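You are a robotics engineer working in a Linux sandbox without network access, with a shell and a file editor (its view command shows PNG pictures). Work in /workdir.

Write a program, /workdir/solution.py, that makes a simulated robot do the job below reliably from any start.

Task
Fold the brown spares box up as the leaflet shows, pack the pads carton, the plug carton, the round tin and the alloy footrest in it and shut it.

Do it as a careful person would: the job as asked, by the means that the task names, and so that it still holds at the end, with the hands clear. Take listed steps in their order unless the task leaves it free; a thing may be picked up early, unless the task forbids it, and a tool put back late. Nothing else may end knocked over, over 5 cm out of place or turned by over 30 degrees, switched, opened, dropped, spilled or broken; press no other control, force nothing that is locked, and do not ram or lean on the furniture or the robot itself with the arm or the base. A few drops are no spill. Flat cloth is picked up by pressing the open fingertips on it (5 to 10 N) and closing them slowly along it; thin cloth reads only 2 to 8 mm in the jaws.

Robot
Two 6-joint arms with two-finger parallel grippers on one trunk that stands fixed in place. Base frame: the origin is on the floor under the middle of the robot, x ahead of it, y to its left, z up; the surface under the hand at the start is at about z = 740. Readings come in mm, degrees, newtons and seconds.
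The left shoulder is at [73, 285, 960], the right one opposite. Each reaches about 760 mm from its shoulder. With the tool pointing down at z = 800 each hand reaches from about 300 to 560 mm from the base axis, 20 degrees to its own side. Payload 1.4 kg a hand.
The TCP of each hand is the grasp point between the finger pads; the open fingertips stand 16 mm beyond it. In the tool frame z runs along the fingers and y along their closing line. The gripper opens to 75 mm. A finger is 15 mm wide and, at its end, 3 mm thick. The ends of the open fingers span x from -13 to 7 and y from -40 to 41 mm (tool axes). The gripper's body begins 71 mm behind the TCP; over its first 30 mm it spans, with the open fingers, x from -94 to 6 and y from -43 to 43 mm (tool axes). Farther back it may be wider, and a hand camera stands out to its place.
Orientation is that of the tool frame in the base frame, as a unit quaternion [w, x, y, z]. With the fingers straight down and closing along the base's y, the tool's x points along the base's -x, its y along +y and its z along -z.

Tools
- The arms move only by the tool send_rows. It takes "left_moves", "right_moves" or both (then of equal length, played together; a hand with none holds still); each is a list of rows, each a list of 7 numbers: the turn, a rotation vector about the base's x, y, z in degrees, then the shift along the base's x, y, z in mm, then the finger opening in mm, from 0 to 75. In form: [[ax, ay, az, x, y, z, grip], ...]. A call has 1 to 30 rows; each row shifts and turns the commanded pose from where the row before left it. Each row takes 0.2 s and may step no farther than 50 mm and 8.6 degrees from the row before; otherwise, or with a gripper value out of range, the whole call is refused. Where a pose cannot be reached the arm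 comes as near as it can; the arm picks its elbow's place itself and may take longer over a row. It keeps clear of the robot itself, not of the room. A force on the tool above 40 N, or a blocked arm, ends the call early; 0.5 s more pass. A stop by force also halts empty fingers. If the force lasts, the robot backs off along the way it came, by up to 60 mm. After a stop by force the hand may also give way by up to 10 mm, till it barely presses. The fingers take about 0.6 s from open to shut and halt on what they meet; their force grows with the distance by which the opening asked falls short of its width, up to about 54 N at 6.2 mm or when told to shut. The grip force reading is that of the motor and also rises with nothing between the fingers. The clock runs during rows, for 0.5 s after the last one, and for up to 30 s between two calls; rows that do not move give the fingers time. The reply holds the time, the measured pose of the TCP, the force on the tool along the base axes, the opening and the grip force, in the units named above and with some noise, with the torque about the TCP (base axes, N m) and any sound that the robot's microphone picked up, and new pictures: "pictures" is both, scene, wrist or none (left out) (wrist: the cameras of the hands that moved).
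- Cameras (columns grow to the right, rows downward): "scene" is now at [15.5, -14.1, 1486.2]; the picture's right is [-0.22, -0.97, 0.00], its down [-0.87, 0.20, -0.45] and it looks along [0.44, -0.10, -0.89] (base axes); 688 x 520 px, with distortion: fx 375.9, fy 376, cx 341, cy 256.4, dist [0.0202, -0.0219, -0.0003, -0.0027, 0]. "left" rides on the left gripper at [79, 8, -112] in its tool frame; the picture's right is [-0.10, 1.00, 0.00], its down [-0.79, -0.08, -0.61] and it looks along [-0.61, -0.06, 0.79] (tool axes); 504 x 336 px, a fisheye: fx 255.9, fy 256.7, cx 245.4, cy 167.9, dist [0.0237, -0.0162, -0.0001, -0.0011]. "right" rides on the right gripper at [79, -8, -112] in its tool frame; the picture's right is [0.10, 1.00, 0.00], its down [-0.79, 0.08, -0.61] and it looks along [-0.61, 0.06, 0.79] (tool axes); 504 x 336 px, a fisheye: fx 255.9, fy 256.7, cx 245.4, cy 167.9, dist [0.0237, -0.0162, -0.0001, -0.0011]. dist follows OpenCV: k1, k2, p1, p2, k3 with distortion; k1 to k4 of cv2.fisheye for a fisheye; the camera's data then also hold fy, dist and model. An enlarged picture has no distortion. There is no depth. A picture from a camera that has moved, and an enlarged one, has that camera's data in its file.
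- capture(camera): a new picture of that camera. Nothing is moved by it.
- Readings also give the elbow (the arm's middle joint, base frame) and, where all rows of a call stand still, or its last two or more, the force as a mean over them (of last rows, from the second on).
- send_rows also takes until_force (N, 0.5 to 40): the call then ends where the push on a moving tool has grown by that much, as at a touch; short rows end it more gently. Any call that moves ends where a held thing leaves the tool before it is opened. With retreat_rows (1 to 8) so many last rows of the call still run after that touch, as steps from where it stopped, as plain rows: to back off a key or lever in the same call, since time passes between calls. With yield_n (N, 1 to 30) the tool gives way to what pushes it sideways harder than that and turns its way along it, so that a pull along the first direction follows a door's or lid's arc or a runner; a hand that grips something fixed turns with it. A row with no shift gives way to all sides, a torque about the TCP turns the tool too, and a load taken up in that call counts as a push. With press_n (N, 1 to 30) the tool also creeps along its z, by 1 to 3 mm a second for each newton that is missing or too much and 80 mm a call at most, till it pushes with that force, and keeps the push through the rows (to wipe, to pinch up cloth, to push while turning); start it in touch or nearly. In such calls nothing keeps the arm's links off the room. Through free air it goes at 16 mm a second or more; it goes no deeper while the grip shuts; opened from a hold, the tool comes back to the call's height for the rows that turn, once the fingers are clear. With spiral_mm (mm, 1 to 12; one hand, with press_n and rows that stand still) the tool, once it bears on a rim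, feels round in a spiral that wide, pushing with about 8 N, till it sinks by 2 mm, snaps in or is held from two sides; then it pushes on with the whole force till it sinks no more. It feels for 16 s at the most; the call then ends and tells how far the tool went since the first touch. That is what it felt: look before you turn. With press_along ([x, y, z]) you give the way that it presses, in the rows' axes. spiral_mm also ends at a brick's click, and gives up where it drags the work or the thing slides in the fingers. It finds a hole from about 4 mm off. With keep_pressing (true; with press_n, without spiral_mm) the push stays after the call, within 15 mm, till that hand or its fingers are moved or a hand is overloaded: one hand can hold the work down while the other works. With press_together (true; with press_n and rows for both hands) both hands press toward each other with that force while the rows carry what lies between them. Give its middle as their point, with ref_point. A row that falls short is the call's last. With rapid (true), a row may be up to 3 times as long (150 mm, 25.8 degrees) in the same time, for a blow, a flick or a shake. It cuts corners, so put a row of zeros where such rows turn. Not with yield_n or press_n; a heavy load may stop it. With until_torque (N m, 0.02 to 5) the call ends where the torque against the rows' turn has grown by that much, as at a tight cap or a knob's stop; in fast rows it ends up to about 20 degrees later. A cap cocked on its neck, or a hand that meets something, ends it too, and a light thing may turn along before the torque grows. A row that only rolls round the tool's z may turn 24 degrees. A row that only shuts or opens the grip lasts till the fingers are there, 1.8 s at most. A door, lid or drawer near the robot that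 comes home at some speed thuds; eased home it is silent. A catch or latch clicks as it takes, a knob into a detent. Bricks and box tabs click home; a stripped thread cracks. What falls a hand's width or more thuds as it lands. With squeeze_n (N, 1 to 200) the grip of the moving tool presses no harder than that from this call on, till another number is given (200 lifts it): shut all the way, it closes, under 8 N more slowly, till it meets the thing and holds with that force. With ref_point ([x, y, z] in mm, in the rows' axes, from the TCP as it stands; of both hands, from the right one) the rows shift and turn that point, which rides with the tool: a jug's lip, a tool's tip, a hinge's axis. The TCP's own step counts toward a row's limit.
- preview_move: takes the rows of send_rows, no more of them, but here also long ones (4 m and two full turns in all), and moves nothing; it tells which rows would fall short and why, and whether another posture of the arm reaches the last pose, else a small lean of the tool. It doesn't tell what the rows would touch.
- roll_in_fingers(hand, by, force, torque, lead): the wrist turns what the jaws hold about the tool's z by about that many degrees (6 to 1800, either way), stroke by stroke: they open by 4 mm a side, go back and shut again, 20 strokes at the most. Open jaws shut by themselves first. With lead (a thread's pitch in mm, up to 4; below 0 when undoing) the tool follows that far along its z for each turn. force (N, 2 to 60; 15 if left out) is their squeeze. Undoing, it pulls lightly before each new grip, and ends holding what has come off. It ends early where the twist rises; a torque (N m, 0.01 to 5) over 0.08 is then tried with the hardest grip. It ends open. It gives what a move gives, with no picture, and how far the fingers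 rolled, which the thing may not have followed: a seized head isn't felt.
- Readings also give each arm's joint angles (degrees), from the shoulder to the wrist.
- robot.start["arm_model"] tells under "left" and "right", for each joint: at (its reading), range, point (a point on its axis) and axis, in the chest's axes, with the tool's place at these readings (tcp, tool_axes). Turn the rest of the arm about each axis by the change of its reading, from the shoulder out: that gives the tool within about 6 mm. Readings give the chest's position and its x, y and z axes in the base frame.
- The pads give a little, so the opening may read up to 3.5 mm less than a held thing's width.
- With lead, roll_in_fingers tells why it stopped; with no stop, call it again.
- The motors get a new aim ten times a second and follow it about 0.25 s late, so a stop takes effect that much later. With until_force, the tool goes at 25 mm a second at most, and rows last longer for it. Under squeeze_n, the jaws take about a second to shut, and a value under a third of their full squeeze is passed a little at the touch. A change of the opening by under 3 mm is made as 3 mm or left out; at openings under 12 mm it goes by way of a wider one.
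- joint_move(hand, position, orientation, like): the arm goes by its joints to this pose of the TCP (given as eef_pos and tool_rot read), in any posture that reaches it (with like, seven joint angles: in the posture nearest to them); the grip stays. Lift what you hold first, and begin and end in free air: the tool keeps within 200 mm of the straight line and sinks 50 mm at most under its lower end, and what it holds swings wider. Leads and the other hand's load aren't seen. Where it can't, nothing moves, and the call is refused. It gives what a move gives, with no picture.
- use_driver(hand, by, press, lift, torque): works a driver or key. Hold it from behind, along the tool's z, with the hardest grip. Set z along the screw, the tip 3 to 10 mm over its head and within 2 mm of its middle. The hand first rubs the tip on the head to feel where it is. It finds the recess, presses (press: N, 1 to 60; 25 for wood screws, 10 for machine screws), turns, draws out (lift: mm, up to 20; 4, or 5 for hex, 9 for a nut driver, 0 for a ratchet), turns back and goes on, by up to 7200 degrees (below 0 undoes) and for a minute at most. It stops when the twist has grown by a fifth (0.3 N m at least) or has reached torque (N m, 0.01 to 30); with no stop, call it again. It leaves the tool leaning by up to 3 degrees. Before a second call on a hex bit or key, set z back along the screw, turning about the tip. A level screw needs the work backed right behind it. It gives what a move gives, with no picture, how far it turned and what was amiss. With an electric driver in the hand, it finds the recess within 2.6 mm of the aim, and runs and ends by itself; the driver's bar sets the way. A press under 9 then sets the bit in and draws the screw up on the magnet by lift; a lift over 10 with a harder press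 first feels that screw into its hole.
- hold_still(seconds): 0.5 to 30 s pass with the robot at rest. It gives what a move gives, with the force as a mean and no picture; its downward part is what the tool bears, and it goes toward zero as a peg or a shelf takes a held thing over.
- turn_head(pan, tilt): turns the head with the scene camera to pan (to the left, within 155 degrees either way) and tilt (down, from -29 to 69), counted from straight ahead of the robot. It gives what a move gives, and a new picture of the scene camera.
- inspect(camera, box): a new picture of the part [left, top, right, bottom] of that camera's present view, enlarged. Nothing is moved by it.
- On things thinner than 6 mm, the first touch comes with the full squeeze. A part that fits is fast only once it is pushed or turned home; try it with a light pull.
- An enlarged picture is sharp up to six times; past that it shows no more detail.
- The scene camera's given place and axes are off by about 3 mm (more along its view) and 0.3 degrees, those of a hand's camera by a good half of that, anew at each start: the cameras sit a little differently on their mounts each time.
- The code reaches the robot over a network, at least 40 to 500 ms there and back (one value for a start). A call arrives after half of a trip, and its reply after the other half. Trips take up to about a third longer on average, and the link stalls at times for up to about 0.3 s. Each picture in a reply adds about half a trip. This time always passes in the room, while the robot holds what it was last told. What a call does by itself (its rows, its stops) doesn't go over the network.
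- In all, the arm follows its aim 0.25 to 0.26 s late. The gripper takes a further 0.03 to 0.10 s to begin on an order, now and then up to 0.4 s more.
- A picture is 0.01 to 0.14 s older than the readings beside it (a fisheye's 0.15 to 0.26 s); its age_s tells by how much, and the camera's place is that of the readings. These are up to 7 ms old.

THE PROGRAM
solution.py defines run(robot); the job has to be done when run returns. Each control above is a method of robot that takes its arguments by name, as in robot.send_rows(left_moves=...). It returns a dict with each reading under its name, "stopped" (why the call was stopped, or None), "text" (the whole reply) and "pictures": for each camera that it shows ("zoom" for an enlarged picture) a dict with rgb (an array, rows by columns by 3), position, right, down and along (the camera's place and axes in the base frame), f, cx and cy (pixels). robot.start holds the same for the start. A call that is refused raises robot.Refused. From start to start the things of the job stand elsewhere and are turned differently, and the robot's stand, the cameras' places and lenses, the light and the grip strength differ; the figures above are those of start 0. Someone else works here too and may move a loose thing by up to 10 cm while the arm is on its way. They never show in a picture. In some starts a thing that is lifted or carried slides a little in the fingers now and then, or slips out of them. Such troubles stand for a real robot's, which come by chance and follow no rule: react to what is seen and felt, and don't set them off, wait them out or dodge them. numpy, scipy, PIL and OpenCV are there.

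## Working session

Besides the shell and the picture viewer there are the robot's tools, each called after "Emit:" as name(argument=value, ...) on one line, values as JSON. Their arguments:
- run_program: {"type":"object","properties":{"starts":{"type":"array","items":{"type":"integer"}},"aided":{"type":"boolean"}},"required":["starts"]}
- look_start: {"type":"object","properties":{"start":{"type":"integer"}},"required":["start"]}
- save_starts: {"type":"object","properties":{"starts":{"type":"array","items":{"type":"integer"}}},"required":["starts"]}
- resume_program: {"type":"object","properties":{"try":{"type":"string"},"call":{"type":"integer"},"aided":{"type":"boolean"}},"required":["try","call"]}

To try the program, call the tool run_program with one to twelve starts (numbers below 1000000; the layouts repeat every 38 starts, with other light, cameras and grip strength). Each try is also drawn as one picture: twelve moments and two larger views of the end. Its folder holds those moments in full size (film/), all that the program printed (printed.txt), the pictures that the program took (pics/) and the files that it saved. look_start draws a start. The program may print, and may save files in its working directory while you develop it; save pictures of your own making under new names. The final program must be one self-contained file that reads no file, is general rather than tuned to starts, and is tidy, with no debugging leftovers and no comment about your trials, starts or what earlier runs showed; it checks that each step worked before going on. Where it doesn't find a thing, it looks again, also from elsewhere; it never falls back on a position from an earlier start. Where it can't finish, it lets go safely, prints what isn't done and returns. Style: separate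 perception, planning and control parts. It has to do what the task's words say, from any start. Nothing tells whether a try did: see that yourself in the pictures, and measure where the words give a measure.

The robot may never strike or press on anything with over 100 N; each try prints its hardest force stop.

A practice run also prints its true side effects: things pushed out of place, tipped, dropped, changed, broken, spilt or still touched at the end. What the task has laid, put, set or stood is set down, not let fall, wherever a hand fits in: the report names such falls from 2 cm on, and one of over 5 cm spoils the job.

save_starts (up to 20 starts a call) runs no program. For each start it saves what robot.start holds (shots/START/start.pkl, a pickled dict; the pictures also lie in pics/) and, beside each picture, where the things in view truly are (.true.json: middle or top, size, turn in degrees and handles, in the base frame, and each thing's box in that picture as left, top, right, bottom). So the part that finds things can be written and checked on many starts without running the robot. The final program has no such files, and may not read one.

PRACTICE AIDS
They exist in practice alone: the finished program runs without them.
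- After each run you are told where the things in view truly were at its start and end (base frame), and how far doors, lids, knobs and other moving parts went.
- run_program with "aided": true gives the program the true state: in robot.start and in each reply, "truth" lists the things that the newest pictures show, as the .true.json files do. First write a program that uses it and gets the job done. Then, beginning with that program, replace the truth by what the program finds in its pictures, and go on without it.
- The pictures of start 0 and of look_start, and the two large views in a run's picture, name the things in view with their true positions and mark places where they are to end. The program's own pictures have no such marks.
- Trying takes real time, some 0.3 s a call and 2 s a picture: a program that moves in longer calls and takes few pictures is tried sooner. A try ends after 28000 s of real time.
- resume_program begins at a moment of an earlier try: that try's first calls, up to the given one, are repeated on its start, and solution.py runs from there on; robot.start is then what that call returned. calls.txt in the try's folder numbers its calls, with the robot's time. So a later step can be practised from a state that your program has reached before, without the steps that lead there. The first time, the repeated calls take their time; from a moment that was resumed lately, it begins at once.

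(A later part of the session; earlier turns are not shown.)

```bash
cd /workdir; ls; ls lib exp tmp runs; wc -l lib/* exp/*; cat lib/a_geom.py
```

```text
__pycache__
exp
lib
pics
runs
shots
solution.py
start0
tmp
exp:
cal.py
cal2.py
common.py
e1.py
e2.py
e3.py
e4.py
e5.py
e6.py
e7.py

lib:
a_geom.py
b_model.py
c_vision.py
d_control.py
e_eyes.py
f_plan.py
g_hands.py

runs:
003_start7
004_start7
005_start7
006_start31
006_start35
007_start31
008_start31
009_start31
010_start31
011_start31
012_start31
013_start31
014_start31
015_start31
016_start69
017_start31
018_start31
019_start29
019_start7
020_start29
021_start31
022_start29
022_start7

tmp:
an3.py
an_cal.py
an_cal2.py
build.sh
cal.pkl
dev.py
fake.py
hv.py
kin.py
m0.png
m1.png
m31.png
m35.png
mont.py
o.png
ortho.py
pics.py
reach.py
search2.py
viz.py
  256 lib/a_geom.py
   93 lib/b_model.py
  200 lib/c_vision.py
  242 lib/d_control.py
  102 lib/e_eyes.py
  128 lib/f_plan.py
   70 lib/g_hands.py
   36 exp/cal.py
   40 exp/cal2.py
   70 exp/common.py
   29 exp/e1.py
   33 exp/e2.py
   44 exp/e3.py
   61 exp/e4.py
   18 exp/e5.py
   15 exp/e6.py
   21 exp/e7.py
 1458 total
import cv2
import numpy as np
from scipy.linalg import block_diag
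from scipy.optimize import nnls
from scipy.spatial import ConvexHull
from scipy.spatial.transform import Rotation

# ======================================================================
# Geometry: frames, arm kinematics, cameras (mm and degrees throughout)
# ======================================================================

TABLE_Z = 740.0
X, Y, Z = np.eye(3)


def vec(*values):
    return np.array(values, float)


def unit(v):
    return np.asarray(v, float) / np.linalg.norm(v)


def wrap(angle):
    return (angle + 180.0) % 360.0 - 180.0


def sind(angle):
    return np.sin(np.radians(angle))


def cosd(angle):
    return np.cos(np.radians(angle))


def turn(axis, angle=1.0):
    """Rotation matrix of the rotation vector axis * angle."""
    return cv2.Rodrigues(np.radians(np.asarray(axis, float) * angle))[0]


def rotvec(matrix):
    return Rotation.from_matrix(matrix).as_rotvec(degrees=True)


def frame(rot=None, pos=(0, 0, 0)):
    pose = np.eye(4)
    if rot is not None:
        pose[:3, :3] = rot
    pose[:3, 3] = pos
    return pose


def inverse(pose):
    return frame(pose[:3, :3].T, -pose[:3, :3].T @ pose[:3, 3])


def apply(pose, points):
    return np.asarray(points, float) @ pose[:3, :3].T + pose[:3, 3]


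def about(point, axis, angle):
    """The rigid motion that turns about a line."""
    rot = turn(axis, angle)
    return frame(rot, np.asarray(point, float) - rot @ np.asarray(point, float))


def blend(a, b, share):
    rot = turn(rotvec(b[:3, :3] @ a[:3, :3].T), share) @ a[:3, :3]
    return frame(rot, a[:3, 3] + share * (b[:3, 3] - a[:3, 3]))


def distance(a, b):
    """Shift and turn between two poses."""
    return np.linalg.norm(b[:3, 3] - a[:3, 3]), np.linalg.norm(rotvec(b[:3, :3] @ a[:3, :3].T))


class Kinematics:
    """Closed-form model of one arm, built from the robot's own description."""

    JOINTS = (0, 1, 3, 4, 5, 6)
    HOME = vec(0, 0, 90, 0, 90, 0)

    def __init__(self, model, chest):
        points = [vec(*model["point"][j]) + chest for j in self.JOINTS]
        axes = [unit(model["axis"][j]) for j in self.JOINTS]
        tool = frame(np.array(model["tool_axes"], float).T, vec(*model["tcp"]) + chest)
        for n, j in enumerate(self.JOINTS):
            motion = about(points[n], axes[n], self.HOME[n] - model["at"][j])
            for k in range(n + 1, 6):
                points[k], axes[k] = apply(motion, points[k]), motion[:3, :3] @ axes[k]
            tool = motion @ tool
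        self.points, self.axes = np.array(points), np.round(axes)
        self.tool = frame(np.round(tool[:3, :3]), tool[:3, 3])
        self.limits = np.array([model["range"][j] for j in self.JOINTS], float)
        self.base = self.points[0]
        self.wrist = vec(self.points[4][0], self.base[1], self.points[5][2])
        self.wrist_in_tool = apply(inverse(self.tool), self.wrist)

    def links(self, q):
        motions, motion = [], np.eye(4)
        for point, axis, angle in zip(self.points, self.axes, q - self.HOME):
            motion = motion @ about(point, axis, angle)
            motions.append(motion)
        return motions

    def forward(self, q):
        return self.links(q)[-1] @ self.tool

    def jacobian(self, q):
        """Tool shift (mm) and turn (degrees) per degree of each joint."""
        motions = self.links(q)
        tcp = (motions[-1] @ self.tool)[:3, 3]
        columns = []
        for motion, point, axis in zip(motions, self.points, self.axes):
            axis = motion[:3, :3] @ axis
            columns.append(np.r_[np.radians(np.cross(axis, tcp - apply(motion, point))), axis])
        return np.array(columns).T

    def solve(self, pose):
        """Elbow-up joint angles for a tool pose, and the margin to the nearest limit (below 0: out of reach)."""
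        wrist = apply(pose, self.wrist_in_tool) - self.base
        yaw = np.degrees(np.arctan2(wrist[1], wrist[0]))
        rot = turn(Z, -yaw) @ pose[:3, :3]
        side = np.degrees(np.arcsin(np.clip(rot[1, 2], -1, 1)))
        pitch = wrap(np.degrees(np.arctan2(-rot[2, 2], rot[0, 2])) - 45) + 45
        roll = (turn(Y, pitch) @ turn(Z, side)).T @ rot @ self.tool[:3, :3].T
        roll = np.degrees(np.arctan2(roll[2, 1], roll[1, 1]))
        shoulder = self.points[1] - self.base
        upper, fore = self.points[2] - self.points[1], self.points[3] - self.points[2]
        link = self.wrist[0] - self.points[3][0]
        out = np.hypot(wrist[0], wrist[1]) - link * cosd(pitch) - shoulder[0]
        up = wrist[2] + link * sind(pitch) - shoulder[2]
        a, b, c = upper[2], np.hypot(fore[0], fore[2]), np.hypot(out, up)
        reach = min(c, a + b - 1e-3)
        bend = np.degrees(np.arccos(np.clip((reach ** 2 - a * a - b * b) / (2 * a * b), -1, 1)))
        q2 = np.degrees(np.arctan2(out, up) - np.arctan2(b * sind(bend), a + b * cosd(bend)))
        q3 = bend + np.degrees(np.arctan2(fore[2], fore[0]))
        q = vec(yaw * self.axes[0][2], q2, q3, wrap(pitch - q2 - q3 + 90),
                90 + side * self.axes[4][2], roll * self.axes[5][0])
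        margin = min((q - self.limits[:, 0]).min(), (self.limits[:, 1] - q).min(), (a + b - c) / 2)
        return q, margin


class View:
    """A picture with its camera; pose is the camera's frame (right, down, along) in the world."""

    def __init__(self, data):
        self.rgb = np.asarray(data["rgb"])
        axes = np.array([data["right"], data["down"], data["along"]], float).T
        self.given = frame(Rotation.from_matrix(axes).as_matrix(), data["position"])
        self.pose = self.given
        self.focal = vec(data["f"], data.get("fy", data["f"]))
        self.centre = vec(data["cx"], data["cy"])
        self.model = data.get("model")
        self.dist = np.asarray(data.get("dist", np.zeros(5)), float)
        self.size = vec(self.rgb.shape[1], self.rgb.shape[0])

    def project(self, points, pose=None):
        local = apply(inverse(self.pose if pose is None else pose), points)
        x, y, z = local[..., 0], local[..., 1], local[..., 2]
        k = self.dist
        if self.model == "fisheye":
            radius = np.maximum(np.hypot(x, y), 1e-9)
            t = np.arctan2(radius, z)
            t2 = np.minimum(t, 1.4) ** 2
            scale = t * (1 + t2 * (k[0] + t2 * (k[1] + t2 * (k[2] + t2 * k[3])))) / radius
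            a, b = x * scale, y * scale
        else:
            z = np.maximum(z, 1.0)
            a, b = x / z, y / z
            r2 = np.minimum(a * a + b * b, 2.5)
            gain = 1 + r2 * (k[0] + r2 * (k[1] + r2 * k[4]))
            a, b = (a * gain + 2 * k[2] * a * b + k[3] * (r2 + 2 * a * a),
                    b * gain + k[2] * (r2 + 2 * b * b) + 2 * k[3] * a * b)
        return np.stack([a, b], -1) * self.focal + self.centre

    def rays(self, pixels):
        """Unit directions in the world of the given pixels."""
        flat = ((np.asarray(pixels, float) - self.centre) / self.focal).reshape(-1, 1, 2)
        if self.model == "fisheye":
            flat = cv2.fisheye.undistortPoints(flat, np.eye(3), self.dist[:4])
        else:
            flat = cv2.undistortPoints(flat, np.eye(3), self.dist)
        rays = np.c_[flat.reshape(-1, 2), np.ones(len(flat))] @ self.pose[:3, :3].T
        return rays / np.linalg.norm(rays, axis=1, keepdims=True)

    def inside(self, pixels, border=0):
        ok = np.all((pixels >= border) & (pixels <= self.size - 1 - border), axis=-1)
        if self.model == "fisheye":
            ok &= np.linalg.norm((pixels - self.centre) / self.focal, axis=-1) < 1.03
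        return ok

    def sample(self, image, pixels):
        pixels = np.asarray(pixels, np.float32)
        shape = pixels.shape[:-1]
        grid = pixels.reshape(-1, shape[-1], 2)
        values = cv2.remap(image, grid[..., 0].copy(), grid[..., 1].copy(), cv2.INTER_LINEAR,
                           borderMode=cv2.BORDER_REPLICATE)
        return values.reshape(shape + image.shape[2:])


def corners(xs, ys, zs):
    return [(x, y, z) for x in xs for y in ys for z in zs]


def hand_parts(opening):
    """The hand as convex point sets in the tool frame: two fingers, body, wrist, camera."""
    fingers = []
    for s in (-1, 1):
        inner = s * opening / 2
        fingers.append(corners((-3, 6), (inner, inner + 3 * s), (16,))
                       + corners((-60, 8), (inner, inner + 22 * s), (-55,))
                       + corners((-92, 8), (inner, inner + 22 * s), (-71,)))
    return [np.array(part, float) for part in fingers + [
        corners((-94, 8), (-52, 52), (-66, -101)),
        corners((-78, -10), (-34, 34), (-101, -200)),
        corners((68, 100), (-22, 22), (-106, -138)) + corners((-12,), (-8, 8), (-112, -130))]]


def gap(a, b):
    """Distance between two convex point sets; 0 if they overlap."""
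    points = (a[:, None] - b[None]).reshape(-1, 3)
    weights = nnls(np.vstack([points.T, np.full(len(points), 1e4)]), vec(0, 0, 0, 1e4), maxiter=2000)[0]
    return np.linalg.norm(weights @ points)


def clearance(these, those, enough=60.0):
    """Least distance between two lists of convex point sets, up to enough."""
    for a in these:
        for b in those:
            if np.maximum(a.min(0) - b.max(0), b.min(0) - a.max(0)).max() < enough:
                enough = min(enough, gap(a, b))
    return enough


def hidden_by(hulls, points, eye, margin):
    """Which points lie behind any of the convex point sets, as seen from the eye."""
    hidden = np.zeros(len(points), bool)
    for hull in hulls:
        planes = ConvexHull(hull).equations
        start = planes[:, :3] @ eye + planes[:, 3] - margin
        rate = (points - eye) @ planes[:, :3].T
        share = -start / np.where(np.abs(rate) < 1e-9, 1e-9, rate)
        enter = np.where(rate < 0, share, 0).max(1)
        leave = np.where(rate >= 0, share, 1).min(1)
        hidden |= enter < np.minimum(leave, 1)
    return hidden


def arm_parts(kin, q):
    """Upper arm, forearm and wrist motors as convex point sets in the world."""
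    motions, p = kin.links(q), kin.points
    parts = ((1, p[1], corners((-38, 38), (-42, 42), (-30, 300))),
             (2, p[2], corners((-35,), (-42, 42), (-35, 95)) + corners((280,), (-38, 38), (25, 95))),
             (3, p[3], corners((-35, 105), (-38, 38), (-35, 90))))
    return [apply(motions[link], origin + np.array(points, float)) for link, origin, points in parts]
```

```bash
cd /workdir; cat lib/b_model.py lib/d_control.py
```

```text
# ======================================================================
# The blank. Box frame: origin under the floor's middle, y towards the lid
# ======================================================================

CARD = 2.8


class Panel:
    """A rigid panel of the flat blank; a positive fold lifts it off the bench."""

    def __init__(self, parent, outline, outward=(0, 0), offset=0.0, creases=()):
        self.parent = parent
        self.outline = np.array(outline, float)
        self.outward = vec(*outward, 0)
        self.hinge = self.outward * offset + Z * CARD / 2
        self.axis = np.cross(self.outward, Z)
        self.depth = (self.outline @ self.outward[:2]).max() - offset
        self.creases = creases


def symmetric(half):
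    return list(half) + [(-x, y) for x, y in reversed(half)]


def make_panels():
    """Each outline's last edge is its own crease; creases lists the edges that join other panels."""
    panels = {
        "floor": Panel(None, symmetric([(91.5, -86.6), (91.5, 86.6)]), creases=(0, 1, 2)),
        "front": Panel("floor", symmetric([(91.5, -86.6), (91.5, -89.5), (93.2, -95), (93.2, -139.7)]),
                       (0, -1), 86.6, (3,)),
        "top": Panel("front", symmetric([(89.2, -139.7), (89.0, -146.4)]), (0, -1), 139.7, (1,)),
        "inner": Panel("top", symmetric([(89.0, -146.4), (86.6, -197.3), (68.8, -197.3), (66.8, -200.2),
                                         (35.2, -200.2), (33.2, -197.3)]), (0, -1), 146.4),
        "back": Panel("floor", symmetric([(91.5, 86.6), (91.5, 139.6)]), (0, 1), 86.6, (1,)),
        "lid": Panel("back", symmetric([(87.4, 139.6), (87.4, 145.7), (87.4, 294.5), (87.4, 302.0)]),
                     (0, 1), 139.6, (1, 3, 5)),
        "flap": Panel("lid", symmetric([(82.3, 302.0), (70.8, 346.0)]), (0, 1), 302.0),
    }
    for name, s in (("near", -1), ("far", 1)):
        panels[name] = Panel("floor", [(s * 91.5, -83.3), (s * 144.4, -83.3), (s * 144.4, 83.3), (s * 91.5, 83.3)],
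                             (s, 0), 91.5, (0, 2))
        for end, e in (("front", -1), ("back", 1)):
            ear = [(94.6, 83.3), (94.6, 142.8), (132.5, 142.8), (142.3, 123.4), (142.3, 83.3)]
            panels[name + "_" + end] = Panel(name, [(s * x, e * y) for x, y in ear], (0, e), 83.3)
        wing = [(87.4, 145.7), (96, 147.5), (106, 154), (114.5, 163.5), (122.5, 176.5), (132, 195), (132, 276),
                (87.4, 294.5)]
        panels[name + "_wing"] = Panel("lid", [(s * x, y) for x, y in wing], (s, 0), 87.4)
    return panels


PANELS = make_panels()
SLOTS = [np.array([(s * 32.7, -77.5), (s * 69, -77.5), (s * 69, -82.2), (s * 32.7, -82.2)], float) for s in (-1, 1)]


class Box:
    """Where the blank lies (x, y, yaw) and how far each crease is folded."""

    def __init__(self, x, y, yaw, **folds):
        self.state = dict({name: 0.0 for name in PANELS}, x=x, y=y, yaw=yaw, z=0.0, roll=0.0, pitch=0.0)
        self.state.update(folds)

    def changed(self, **values):
        return Box(**dict(self.state, **values))

    def __getitem__(self, key):
        return self.state[key]

    @property
    def pose(self):
        s = self.state
        return frame(turn(Z, s["yaw"]) @ turn(vec(s["roll"], s["pitch"], 0)), (s["x"], s["y"], TABLE_Z + s["z"]))

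    def frames(self):
        """For each panel the motion from the flat blank's coordinates into the world."""
        frames = {}
        for name, panel in PANELS.items():
            if panel.parent is None:
                frames[name] = self.pose
            else:
                frames[name] = frames[panel.parent] @ about(panel.hinge, panel.axis, self.state[name])
        return frames

    def slabs(self, names=PANELS):
        """The panels as convex point sets in the world."""
        frames = self.frames()
        return [apply(frames[n], [(x, y, z) for x, y in PANELS[n].outline for z in (0, CARD)]) for n in names]


def carried(name):
    """A panel and all those that hang on it."""
    return [name] + [n for child, panel in PANELS.items() if panel.parent == name for n in carried(child)]


# ======================================================================
# Control: the two arms
# ======================================================================

STIFFNESS = vec(80, 80, 80, 22, 15, 15)
FRICTION_LAG = vec(0.33, 1.1, 0.8, 0.7, 0.55, 0.55)
WRIST_DELAY = vec(0, 0, 0, 0.17, 0.16, 0.13)
ROW_TIME = 0.2
STAND_FRONT = 232.0


class Failure(Exception):
    """A step cannot be done or did not work."""


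class PoseError:
    """Learns how the true tool pose differs from the one read: joint offsets, sag, play, and the seat of base and hand."""

    SPREADS = np.r_[[1.5] * 6, 0.01, 0.08, 0.12, 0.25, 0.4, 0.2, [0.05] * 6, [2.5] * 3, [0.25] * 3, [6.0] * 3,
                    0.4, 0.6, 0.3]
    TYPICAL = np.r_[[0.0] * 6, 0, 0.03, 0.1, 0.35, 0.4, 0, -0.14, -0.03, 0, 0, -0.13, -0.1, [0.0] * 9, 0, -1.1, 0]
    MASSES = ((1, 1, vec(0, 0, 132), 1.5), (2, 2, vec(122, 0, 55), 1.0), (3, 3, vec(50, 0, 20), 0.5),
              (4, 4, vec(0, 0, -40), 0.4), (5, 4, vec(80, 0, -50), 0.7))

    def __init__(self, kin):
        self.kin = kin
        self.mean, self.cov = self.TYPICAL.copy(), np.diag(self.SPREADS ** 2)

    def gravity(self, q):
        motions, torques = self.kin.links(q), np.zeros(6)
        for link, origin, offset, mass in self.MASSES:
            centre = apply(motions[link], self.kin.points[origin] + offset)
            for j in range(link + 1):
                axis, arm = motions[j][:3, :3] @ self.kin.axes[j], centre - apply(motions[j], self.kin.points[j])
                torques[j] += (axis[1] * arm[0] - axis[0] * arm[1]) * 9.81e-3 * mass
        return torques

    def basis(self, q, heading):
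        jac, tool = self.kin.jacobian(q), self.kin.forward(q)
        swing = np.radians(np.cross(np.eye(3), tool[:3, 3] - self.kin.base)).T
        return np.c_[jac, jac * self.gravity(q), jac * heading, np.kron(np.eye(2), tool[:3, :3]),
                     np.block([[np.eye(3), swing], [np.zeros((3, 3)), np.eye(3)]])]

    def true_pose(self, q, heading):
        """The joints' share of the error is applied exactly, the seats' share to first order."""
        m = self.mean
        tool = self.kin.forward(q + m[:6] + m[6:12] * self.gravity(q) + m[12:18] * heading)
        return frame(pos=m[24:27]) @ about(self.kin.base, m[27:30], 1.0) @ tool @ frame(turn(m[21:24]), m[18:21])

    def spreads(self, q):
        basis = self.basis(q, np.zeros(6))
        variance = np.diag(basis @ self.cov @ basis.T)
        return np.sqrt(variance[:3].max()) + 1.0, np.sqrt(variance[3:].max()) + 0.3

    def learn(self, q, heading, seen, cov, centre, doubt):
        """seen: the tool's pose as a picture of the box gives it; doubt: covariance of the box's x, y and yaw.
        Returns the box's share of the miss, and the doubt that is left."""
        expected, size = self.true_pose(q, heading), len(self.mean)
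        miss = np.r_[seen[:3, 3] - expected[:3, 3], rotvec(seen[:3, :3] @ expected[:3, :3].T)]
        swing = np.r_[np.radians(np.cross(Z, seen[:3, 3] - centre)), Z]
        basis = np.c_[self.basis(q, heading), -np.eye(6)[:, :2], -swing]
        prior = block_diag(self.cov, doubt)
        noise = cov + np.diag([0.6 ** 2] * 3 + [0.12 ** 2] * 3)
        gain = prior @ basis.T @ np.linalg.inv(basis @ prior @ basis.T + noise)
        step, left = gain @ miss, prior - gain @ basis @ prior
        self.mean, self.cov, self.miss = self.mean + step[:size], left[:size, :size], miss
        return step[size:], left[size:, size:]


def read_pose(reply, name):
    w, x, y, z = reply[name + "_tool_rot"]
    return frame(Rotation.from_quat([x, y, z, w]).as_matrix(), reply[name + "_eef_pos"])


class Arm:
    """One arm's state: what it was told (aim), what it is meant to reach (goal) and where it truly is (pose)."""

    def __init__(self, name, start):
        self.name, self.side = name, 1 if name == "left" else -1
        self.kin = Kinematics(start["arm_model"][name], vec(*start["chest position"]))
        self.error = PoseError(self.kin)
        self.mount = inverse(read_pose(start, name)) @ View(start["pictures"][name]).given
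        self.heading, self.trim = np.zeros((2, 6))
        self.q = self.kin.solve(read_pose(start, name))[0]
        self.read(start)
        self.grip = float(np.clip(self.opening, 0, 75))
        self.forget_aim()

    def read(self, reply):
        q = self.kin.solve(read_pose(reply, self.name))[0]
        self.heading = np.clip(self.heading + (q - self.q) / 0.4, -1, 1)
        self.q, self.opening = q, reply[self.name + "_opening"]
        self.force = vec(*reply[self.name + "_ft_force"])

    def forget_aim(self):
        """After a stop the robot holds the pose that it has reached."""
        self.aim, self.goal_q, self.goal = self.kin.forward(self.q), self.q, self.pose
        self.lead, self.push = np.zeros((2, 6))

    @property
    def pose(self):
        return self.error.true_pose(self.q, self.heading)

    def joints_for(self, pose):
        """The readings at which the tool truly has this pose."""
        wanted = pose
        for _ in range(3):
            q, margin = self.kin.solve(wanted)
            wanted = pose @ inverse(self.error.true_pose(q, np.zeros(6))) @ self.kin.forward(q)
        return self.kin.solve(wanted)

    def margin(self, pose):
        """Above 0 if the arm reaches the pose without meeting a joint's limit or the robot's stand."""
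        q, margin = self.joints_for(pose)
        wrist = apply(self.kin.forward(q), (-44, 0, -60))
        return min(margin, (wrist[0] - STAND_FRONT) / 2) if wrist[2] < 960 else margin

    def hulls(self, pose, opening):
        """Hand and arm as convex point sets, with the tool at this pose."""
        return [apply(pose, part) for part in hand_parts(opening)] + arm_parts(self.kin, self.kin.solve(pose)[0])

    def give(self, q, push):
        """By how many degrees the joints yield while the tool exerts this force (N) and torque (N m)."""
        jac = self.kin.jacobian(q)
        return np.degrees((np.degrees(jac[:3].T @ push[:3]) / 1000 + jac[3:].T @ push[3:]) / STIFFNESS)

    def sample(self, steps, speed):
        """Joint angles, opening and push for each row along straight legs between the waypoints."""
        samples, pose, grip, push = [], self.goal, self.grip, self.push
        for step in steps:
            shift, angle = distance(pose, step.pose)
            target = grip if step.grip is None else step.grip
            count = int(np.ceil(max(shift / (ROW_TIME * speed), angle / min(6.0, 0.06 * speed), abs(target - grip) / 25,
                                    np.linalg.norm((step.push - push)[:3]) / 4, step.wait / ROW_TIME, 0.5) - 1e-6))
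            for share in np.arange(1, count + 1) / count:
                q, margin = self.joints_for(blend(pose, step.pose, share))
                if margin < -1:
                    raise Failure("the %s arm cannot reach %s" % (self.name, np.round(step.pose[:3, 3])))
                samples.append((q, grip + (target - grip) * share, push + (step.push - push) * share))
            pose, grip, push = step.pose, target, step.push
        return samples

    def swing(self, poses, grip, speed):
        """Samples that go from pose to pose by the joints."""
        samples, q = [], self.goal_q
        for pose in poses:
            target, margin = self.joints_for(pose)
            if margin < -1:
                raise Failure("the %s arm cannot reach %s" % (self.name, np.round(pose[:3, 3])))
            shift, angle = distance(self.kin.forward(q), self.kin.forward(target))
            count = int(max(shift / (ROW_TIME * speed), angle / 7, np.abs(target - q).max() / 7)) + 1
            samples += [(q + (target - q) * share, grip, np.zeros(6)) for share in np.arange(1, count + 1) / count]
            q = target
        return samples

    def rows(self, samples):
        """The samples as rows, led ahead by the friction's lag, the wrist's delay and the yield under the push."""
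        rows, samples = [], samples + samples[-1:]
        for n, (q, self.grip, self.push) in enumerate(samples):
            rate = (samples[min(n + 1, len(samples) - 1)][0] - self.goal_q) / (2 * ROW_TIME)
            self.lead = np.clip(self.lead + (q - self.goal_q) / 0.15, -1, 1)
            self.goal_q = q
            command = q + FRICTION_LAG * self.lead + WRIST_DELAY * rate + self.trim + self.give(q, self.push)
            aim = self.kin.forward(np.clip(command, *self.kin.limits.T))
            row = np.r_[rotvec(aim[:3, :3] @ self.aim[:3, :3].T), aim[:3, 3] - self.aim[:3, 3]]
            row /= max(1.0, np.linalg.norm(row[:3]) / 8.55, np.linalg.norm(row[3:]) / 49.5)
            self.aim = frame(turn(row[:3]) @ self.aim[:3, :3], self.aim[:3, 3] + row[3:])
            rows.append([*map(float, row), float(np.clip(self.grip, 0, 75))])
        self.goal = self.error.true_pose(self.goal_q, np.zeros(6))
        return rows


class Step:
    """A waypoint: true tool pose, finger opening (None: unchanged), the force that the tool's point at pushes with
    (or force and torque about the TCP), and the least time for the leg."""

    def __init__(self, pose, grip=None, push=(0, 0, 0), at=(0, 0, 16), wait=0.0):
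        self.pose, self.grip, self.wait = pose, grip, wait
        self.push = push if len(push) == 6 else np.r_[push, np.cross(pose[:3, :3] @ at, push) / 1000]


class Rig:
    """Sends paths to the robot and keeps both arms' state."""

    def __init__(self, robot):
        self.robot = robot
        self.left, self.right = Arm("left", robot.start), Arm("right", robot.start)
        self.arms = (self.left, self.right)
        self.reply = robot.start

    def other(self, arm):
        return self.right if arm is self.left else self.left

    def take(self, reply):
        self.reply = reply
        for arm in self.arms:
            if arm.name + "_eef_pos" in reply:
                arm.read(reply)
        return reply

    def move(self, arm, *steps, **options):
        return self.move_both({arm: steps}, **options)

    def move_both(self, paths, speed=150.0, free=False, **options):
        """Follow the waypoints at speed mm a second; free: they end in free air, where the miss trims the joints.
        Returns why the robot stopped early, or None."""
        return self.play({arm: arm.sample([s if isinstance(s, Step) else Step(s) for s in steps], speed)
                          for arm, steps in paths.items()}, free, **options)

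    def play(self, plans, free=False, **options):
        length = max(len(samples) for samples in plans.values())
        for part in np.array_split(np.arange(length), int(np.ceil(length / 29))):
            moves = {arm.name + "_moves": arm.rows([samples[min(n, len(samples) - 1)] for n in part])
                     for arm, samples in plans.items()}
            reply = self.take(self.robot.send_rows(**moves, **options))
            if reply["stopped"]:
                for arm in self.arms:
                    arm.forget_aim()
                return reply["stopped"]
            if "out of reach" in reply["text"]:
                log("OUT OF REACH", [v for k, v in reply.items() if "out of reach" in k])  # dev
                return self.hold_measured(plans)
        for arm in plans if free else ():
            arm.trim = np.clip(arm.trim + 0.3 * np.clip(arm.goal_q - arm.q, -0.8, 0.8), -1.0, 1.0)
        return None

    def hold_measured(self, arms):
        """After a call that fell short the aim is not known: set it anew a little above the present pose."""
        for arm in arms:
            pose = frame(pos=Z * 15) @ arm.kin.forward(arm.q)
            x, y, z, w = Rotation.from_matrix(pose[:3, :3]).as_quat()
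            try:
                self.take(self.robot.joint_move(hand=arm.name, position=pose[:3, 3].tolist(), orientation=[w, x, y, z],
                                                like=list(self.reply[arm.name + "_joint angles"])))
            except self.robot.Refused as refusal:
                log("REFUSED", refusal)  # dev
                pose = arm.kin.forward(arm.q)
            arm.forget_aim()
            arm.aim = pose
        return "out of reach"
```

```bash
cd /workdir; cat lib/c_vision.py lib/e_eyes.py
```

```text
# ======================================================================
# Perception: the box
# ======================================================================

def in_polygon(points, polygon):
    x, y = points[:, :1], points[:, 1:2]
    a, b = polygon, np.roll(polygon, -1, 0)
    dy = np.where(b[:, 1] == a[:, 1], 1e-9, b[:, 1] - a[:, 1])
    crossing = ((a[:, 1] > y) != (b[:, 1] > y)) & (x < a[:, 0] + (y - a[:, 1]) * (b[:, 0] - a[:, 0]) / dy)
    return crossing.sum(1) % 2 == 1


def cut_edges(spacing=4.0):
    """Points along the blank's cut edges: panel, place and outward normal."""
    rows = []
    loops = [(n, p.outline, set(p.creases) | {len(p.outline) - 1}, 1) for n, p in enumerate(PANELS.values())]
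    loops += [(0, slot, set(), -1) for slot in SLOTS]
    for n, loop, skip, sense in loops:
        for k, (a, b) in enumerate(zip(loop, np.roll(loop, -1, 0))):
            length = np.linalg.norm(b - a)
            if k in skip or length < 7:
                continue
            normal = vec(b[1] - a[1], a[0] - b[0]) / length
            if in_polygon(np.array([(a + b) / 2 + 0.1 * normal]), loop)[0]:
                normal = -normal
            for s in np.linspace(2.5, length - 2.5, int(length / spacing)):
                rows.append([n, *(a + (b - a) * s / length), *(sense * normal)])
    rows = np.array(rows)
    return rows[:, 0].astype(int), rows[:, 1:3], rows[:, 3:5]


EDGE_PANEL, EDGE_POINT, EDGE_NORMAL = cut_edges()


def cast(frames, eye, points):
    """For rays from the eye through the points: the first panel met (-1: none) and how far along (1: at the point)."""
    nearest, which = np.full(len(points), np.inf), np.full(len(points), -1)
    for n, (name, panel) in enumerate(PANELS.items()):
        back = inverse(frames[name])
        start, ends = apply(back, eye), apply(back, points)
        level = CARD if start[2] > CARD / 2 else 0.0
        share = (level - start[2]) / np.where(ends[:, 2] == start[2], 1e-9, ends[:, 2] - start[2])
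        hits = start[:2] + share[:, None] * (ends[:, :2] - start[:2])
        met = (share > 0) & (share < nearest) & in_polygon(hits, panel.outline)
        if panel.parent is None:
            met &= ~(in_polygon(hits, SLOTS[0]) | in_polygon(hits, SLOTS[1]))
        nearest[met], which[met] = share[met], n
    return which, nearest


def brownness(rgb):
    """High on the card, low on the bench, the robot and the leaflet."""
    r, g, b = cv2.split(cv2.GaussianBlur(rgb.astype(np.float32), (0, 0), 0.6))
    return (r - b) + 0.35 * g


def card_mask(rgb):
    r, g, b = cv2.split(cv2.GaussianBlur(rgb.astype(np.float32), (0, 0), 0.8))
    total = r + g + b + 20
    warm = (r - b) / total
    warm -= np.median(warm)
    return (warm > 0.055) & (g > 0.66 * r) & (g < 1.02 * r) & (b > 0.3 * g) & (total > 110)


def top_view(view, image, x_range, y_range, z, scale):
    """The picture laid onto a level plane: rows along x, columns along y, scale px per mm."""
    xs, ys = np.meshgrid(np.arange(*x_range, 1 / scale), np.arange(*y_range, 1 / scale), indexing="ij")
    pixels = view.project(np.stack([xs, ys, np.full_like(xs, z)], -1))
    return view.sample(image, pixels), view.inside(pixels)


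PLATE_SHADOW = 200.0


def find_blank(view):
    """Match the flat blank's outline at every turn. Returns the Box and the share of it that looks like card."""
    scale, x0, y0, half = 0.25, -300.0, -800.0, 100
    card, seen = top_view(view, card_mask(view.rgb).astype(np.float32), (x0, 1200), (y0, 1200), TABLE_Z + CARD, scale)
    seen[:int((PLATE_SHADOW - x0) * scale)] = False
    evidence = np.where(seen, 1.6 * card - 0.6, 0).astype(np.float32)
    best = None
    for yaw in np.arange(-180, 180, 2.0):
        shape = np.zeros((2 * half + 1, 2 * half + 1), np.float32)
        for panel in PANELS.values():
            corners = (panel.outline @ turn(Z, yaw)[:2, :2].T * scale + half)[:, ::-1]
            cv2.fillPoly(shape, [np.round(corners * 16).astype(np.int32)], 1.0, shift=4)
        rim = cv2.dilate(shape, np.ones((7, 7))) - shape
        scores = cv2.matchTemplate(evidence, shape - rim, cv2.TM_CCORR)
        _, score, _, (col, row) = cv2.minMaxLoc(scores)
        if best is None or score > best[0]:
            patch = np.s_[row:row + 2 * half + 1, col:col + 2 * half + 1]
            share = (card[patch] * seen[patch] * shape).sum() / shape.sum()
            best = score, Box(x0 + (row + half) / scale, y0 + (col + half) / scale, yaw), share
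    return best[1:]


class Fit:
    """Fits the box's cut edges to a picture. free: the box's unknowns with their spreads;
    camera: the spreads (mm, degrees) of the camera's own pose, if that is unknown too."""

    def __init__(self, view, box, free=None, camera=None, blocked=None, pivot=None, skip=()):
        self.view, self.start, self.blocked = view, box, blocked
        self.used = np.array([name not in skip for name in PANELS])[EDGE_PANEL]
        self.names = list(free or {})
        spreads = [free[name] for name in self.names]
        self.spreads = vec(*spreads, *(np.repeat(camera, 3) if camera else ()))
        self.values = np.zeros(len(self.spreads))
        self.pivot = view.pose[:3, 3] if pivot is None else pivot
        self.image = brownness(view.rgb)
        self.support, self.count, self.errors = 0.0, 0, self.spreads

    def unpack(self, values):
        box = self.start.changed(**{n: self.start[n] + v for n, v in zip(self.names, values)})
        rest = values[len(self.names):]
        if len(rest) == 0:
            return box, self.view.pose
        return box, frame(pos=rest[:3]) @ about(self.pivot, rest[3:], 1.0) @ self.view.pose

    @staticmethod
    def place(box, panels, points):
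        frames = np.array(list(box.frames().values()))[panels]
        return np.einsum("nij,nj->ni", frames[:, :3, :3], points) + frames[:, :3, 3]

    def outline(self, box, camera):
        """The edge points that show against the bench: panel, place on the blank, pixel, and normal in the picture."""
        frames, eye = box.frames(), camera[:3, 3]
        above = vec(*[apply(inverse(f), eye)[2] > CARD / 2 for f in frames.values()])
        local = np.c_[EDGE_POINT, CARD * above[EDGE_PANEL]]
        outward = np.c_[EDGE_NORMAL, np.zeros(len(local))]
        points = self.place(box, EDGE_PANEL, local)
        pixels = self.view.project(points, camera)
        along = self.view.project(self.place(box, EDGE_PANEL, local + np.cross(outward, Z)), camera) - pixels
        across = self.view.project(self.place(box, EDGE_PANEL, local + outward), camera) - pixels
        normals = along[:, ::-1] * (1, -1) / np.maximum(np.linalg.norm(along, axis=1, keepdims=True), 1e-6)
        width = (normals * across).sum(1)
        normals *= np.sign(width)[:, None]
        ok = self.used & self.view.inside(pixels, 4) & (np.abs(width) > 0.25 * np.linalg.norm(along, axis=1))
        ok &= cast(frames, eye, self.place(box, EDGE_PANEL, local - outward))[0] == EDGE_PANEL
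        for step in (1.0, 4.0):
            ok &= cast(frames, eye, self.place(box, EDGE_PANEL, local + step * outward))[0] < 0
        if self.blocked is not None:
            ok &= ~self.blocked(points, eye)
        return EDGE_PANEL[ok], local[ok], pixels[ok], normals[ok]

    def search(self, pixels, normals, reach):
        """Along each normal, the offset of the best step from card to bench, and its strength."""
        steps = np.arange(-reach - 2, reach + 2.01, 0.5)
        profile = self.view.sample(self.image, pixels[:, None] + steps[None, :, None] * normals[:, None])
        fall = profile[:, :-4] - profile[:, 4:]
        offsets = steps[2:-2]
        best = np.argmax((fall * np.exp(-0.5 * (offsets / (1.2 * reach)) ** 2))[:, 1:-1], axis=1) + 1
        rows = np.arange(len(best))
        left, mid, right = fall[rows, best - 1], fall[rows, best], fall[rows, best + 1]
        shift = np.clip((left - right) / np.minimum(2 * (left - 2 * mid + right), -1e-6), -1, 1)
        return offsets[best] + 0.5 * shift, mid

    def scan(self, name, angles):
        """The fold of one crease at which the edges that hang on it fit best."""
        box, camera = self.unpack(self.values)
        self.used = np.isin(EDGE_PANEL, [list(PANELS).index(n) for n in carried(name)])
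        scores = []
        for angle in angles:
            _, _, pixels, normals = self.outline(box.changed(**{name: angle}), camera)
            strength = self.search(pixels, normals, 2.5)[1] if len(pixels) else np.zeros(0)
            scores.append(np.clip(strength - 8, -8, 20).sum())
        return float(angles[np.argmax(scores)])

    def run(self, reach):
        """Refine, starting with a search of reach pixels to either side."""
        while True:
            box, camera = self.unpack(self.values)
            panels, local, pixels, normals = self.outline(box, camera)
            if len(panels) < 8:
                self.support, self.count = 0.0, 0
                break
            offsets, strength = self.search(pixels, normals, reach)
            strong = strength > max(6.0, 0.25 * np.percentile(strength, 80))
            slopes = []
            for nudge in 0.05 * np.eye(len(self.values)):
                other, eye = self.unpack(self.values + nudge)
                slopes.append(((self.view.project(self.place(other, panels, local), eye) - pixels) * normals).sum(1))
            slopes, step = np.array(slopes).T / 0.05, np.zeros(len(self.values))
            for width in (0.6, 0.35, 0.25, 0.25):
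                misses = offsets - slopes @ step
                weights = strong / (1 + (misses / (width * reach)) ** 2) ** 2 / max(1.0, 0.25 * reach) ** 2
                normal = slopes.T @ (weights[:, None] * slopes) + np.diag(self.spreads ** -2.0)
                step = np.linalg.solve(normal, slopes.T @ (weights * offsets) - self.values / self.spreads ** 2)
            self.values = self.values + step
            self.cov = np.linalg.inv(normal)
            self.errors = np.sqrt(np.diag(self.cov))
            self.good = strong & (np.abs(offsets - slopes @ step) < 1.5)
            self.panels, self.pixels = panels, pixels + offsets[:, None] * normals
            self.support, self.count = self.good.mean(), int(self.good.sum())
            if reach <= 3:
                break
            reach = max(3.0, 0.65 * reach)
        self.box, self.camera = self.unpack(self.values)
        return self


# ======================================================================
# Looking: the cameras, tied to one world frame
# ======================================================================

DOWN = np.diag([-1.0, 1.0, -1.0])


class Eyes:
    """Takes pictures. The world frame is the scene camera's, levelled on the flat blank."""

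    def __init__(self, rig):
        self.rig, self.robot = rig, rig.robot
        self.level, self.box, self.doubt = np.eye(4), None, np.zeros((3, 3))
        self.overview = View(rig.robot.start["pictures"]["scene"])

    def scene(self, reply=None):
        reply = reply or self.robot.capture(camera="scene")
        self.overview = View(reply["pictures"]["scene"])
        self.overview.pose = self.level @ self.overview.given
        return self.overview

    def zoom(self, points, margin=8):
        """An enlarged scene picture that holds the points."""
        self.overview.pose = self.level @ self.overview.given
        pixels = self.overview.project(points)
        low = np.maximum(pixels.min(0) - margin, 0)
        high = np.minimum(pixels.max(0) + margin, self.overview.size - 1)
        view = View(self.robot.inspect(camera="scene", box=[int(v) for v in (*low, *high)])["pictures"]["zoom"])
        view.pose = self.level @ view.given
        return view

    def wrist(self, arm):
        view = View(self.robot.capture(camera=arm.name)["pictures"][arm.name])
        view.pose = arm.pose @ arm.mount
        return view

    def robot_hulls(self, viewer=None):
        """Convex point sets that cover both arms, without the camera that is looking."""
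        hulls = []
        for arm in self.rig.arms:
            parts = hand_parts(arm.opening)
            hulls += [apply(arm.pose, part) for part in (parts[:3] if arm is viewer else parts)]
            if arm is not viewer:
                hulls += arm_parts(arm.kin, arm.q)
        return hulls

    def blocker(self, viewer=None, margin=4.0):
        hulls = self.robot_hulls(viewer)
        fixed = None if viewer is None else (viewer.pose @ viewer.mount)[:3, 3]

        def blocked(points, eye):
            if fixed is not None:
                return hidden_by(hulls, points + fixed - eye, fixed, margin)
            return hidden_by(hulls, points, eye, margin) | (points[:, 0] < PLATE_SHADOW)
        return blocked

    def level_on(self, box):
        """Take the flat blank as the measure of the bench's height and tilt. Returns the Box."""
        view = self.zoom(box_points(box))
        fit = Fit(view, box, dict(x=10, y=10, yaw=3, z=5, roll=0.3, pitch=0.3), blocked=self.blocker()).run(18)
        if fit.support < 0.7:
            raise Failure("the flat blank is not seen clearly")
        eye, centre = view.pose[:3, 3], fit.box.pose[:3, 3]
        x, y, _ = centre + (centre - eye) * (TABLE_Z - centre[2]) / (centre[2] - eye[2])
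        flat = Box(x, y, fit.box["yaw"])
        self.level = flat.pose @ inverse(fit.box.pose) @ self.level
        self.box = flat
        return flat

    def touched(self, shift=4.0, angle=1.5):
        """The box may have slid by about this much."""
        self.doubt = self.doubt + np.diag([shift, shift, angle]) ** 2

    def look(self, arm, **folds):
        """From one wrist picture, update the box and the arm's pose error. folds: for the creases that have been
        worked, the least and greatest likely angle. Returns whether the picture served."""
        view, box, blocked, pivot = self.wrist(arm), self.box, self.blocker(arm), arm.pose[:3, 3]
        shift, angle = arm.error.spreads(arm.q)
        shift, angle = np.hypot(shift, self.doubt[0, 0] ** 0.5), np.hypot(angle, self.doubt[2, 2] ** 0.5)
        reach = min(30.0, 4 + 1.2 * shift + 6 * angle)
        bent = {name: 2.0 for name in PANELS if abs(box[name]) > 1 or name in folds}
        if folds:
            skip = [n for name in folds for n in carried(name)]
            fit = Fit(view, box, {}, (2 * shift, 2 * angle), blocked, pivot, skip).run(reach)
            view.pose, reach = fit.camera, 4.0
            for name, (low, high) in folds.items():
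                box = box.changed(**{name: Fit(view, box, blocked=blocked).scan(name, np.arange(low, high + 1, 2.0))})
        self.fit = fit = Fit(view, box, bent, (2 * shift, 2 * angle), blocked, pivot).run(reach)
        if fit.support < 0.7 or fit.count < 40:
            return False
        step, self.doubt = arm.error.learn(arm.q, arm.heading, fit.camera @ inverse(arm.mount), fit.cov[-6:, -6:],
                                           box.pose[:3, 3], self.doubt)
        self.box = fit.box.changed(x=box["x"] + step[0], y=box["y"] + step[1], yaw=box["yaw"] + step[2])
        arm.goal = arm.error.true_pose(arm.goal_q, np.zeros(6))
        return True


def box_points(box, names=PANELS):
    frames = box.frames()
    return np.concatenate([apply(frames[n], np.c_[PANELS[n].outline, np.zeros(len(PANELS[n].outline))]) for n in names])
```

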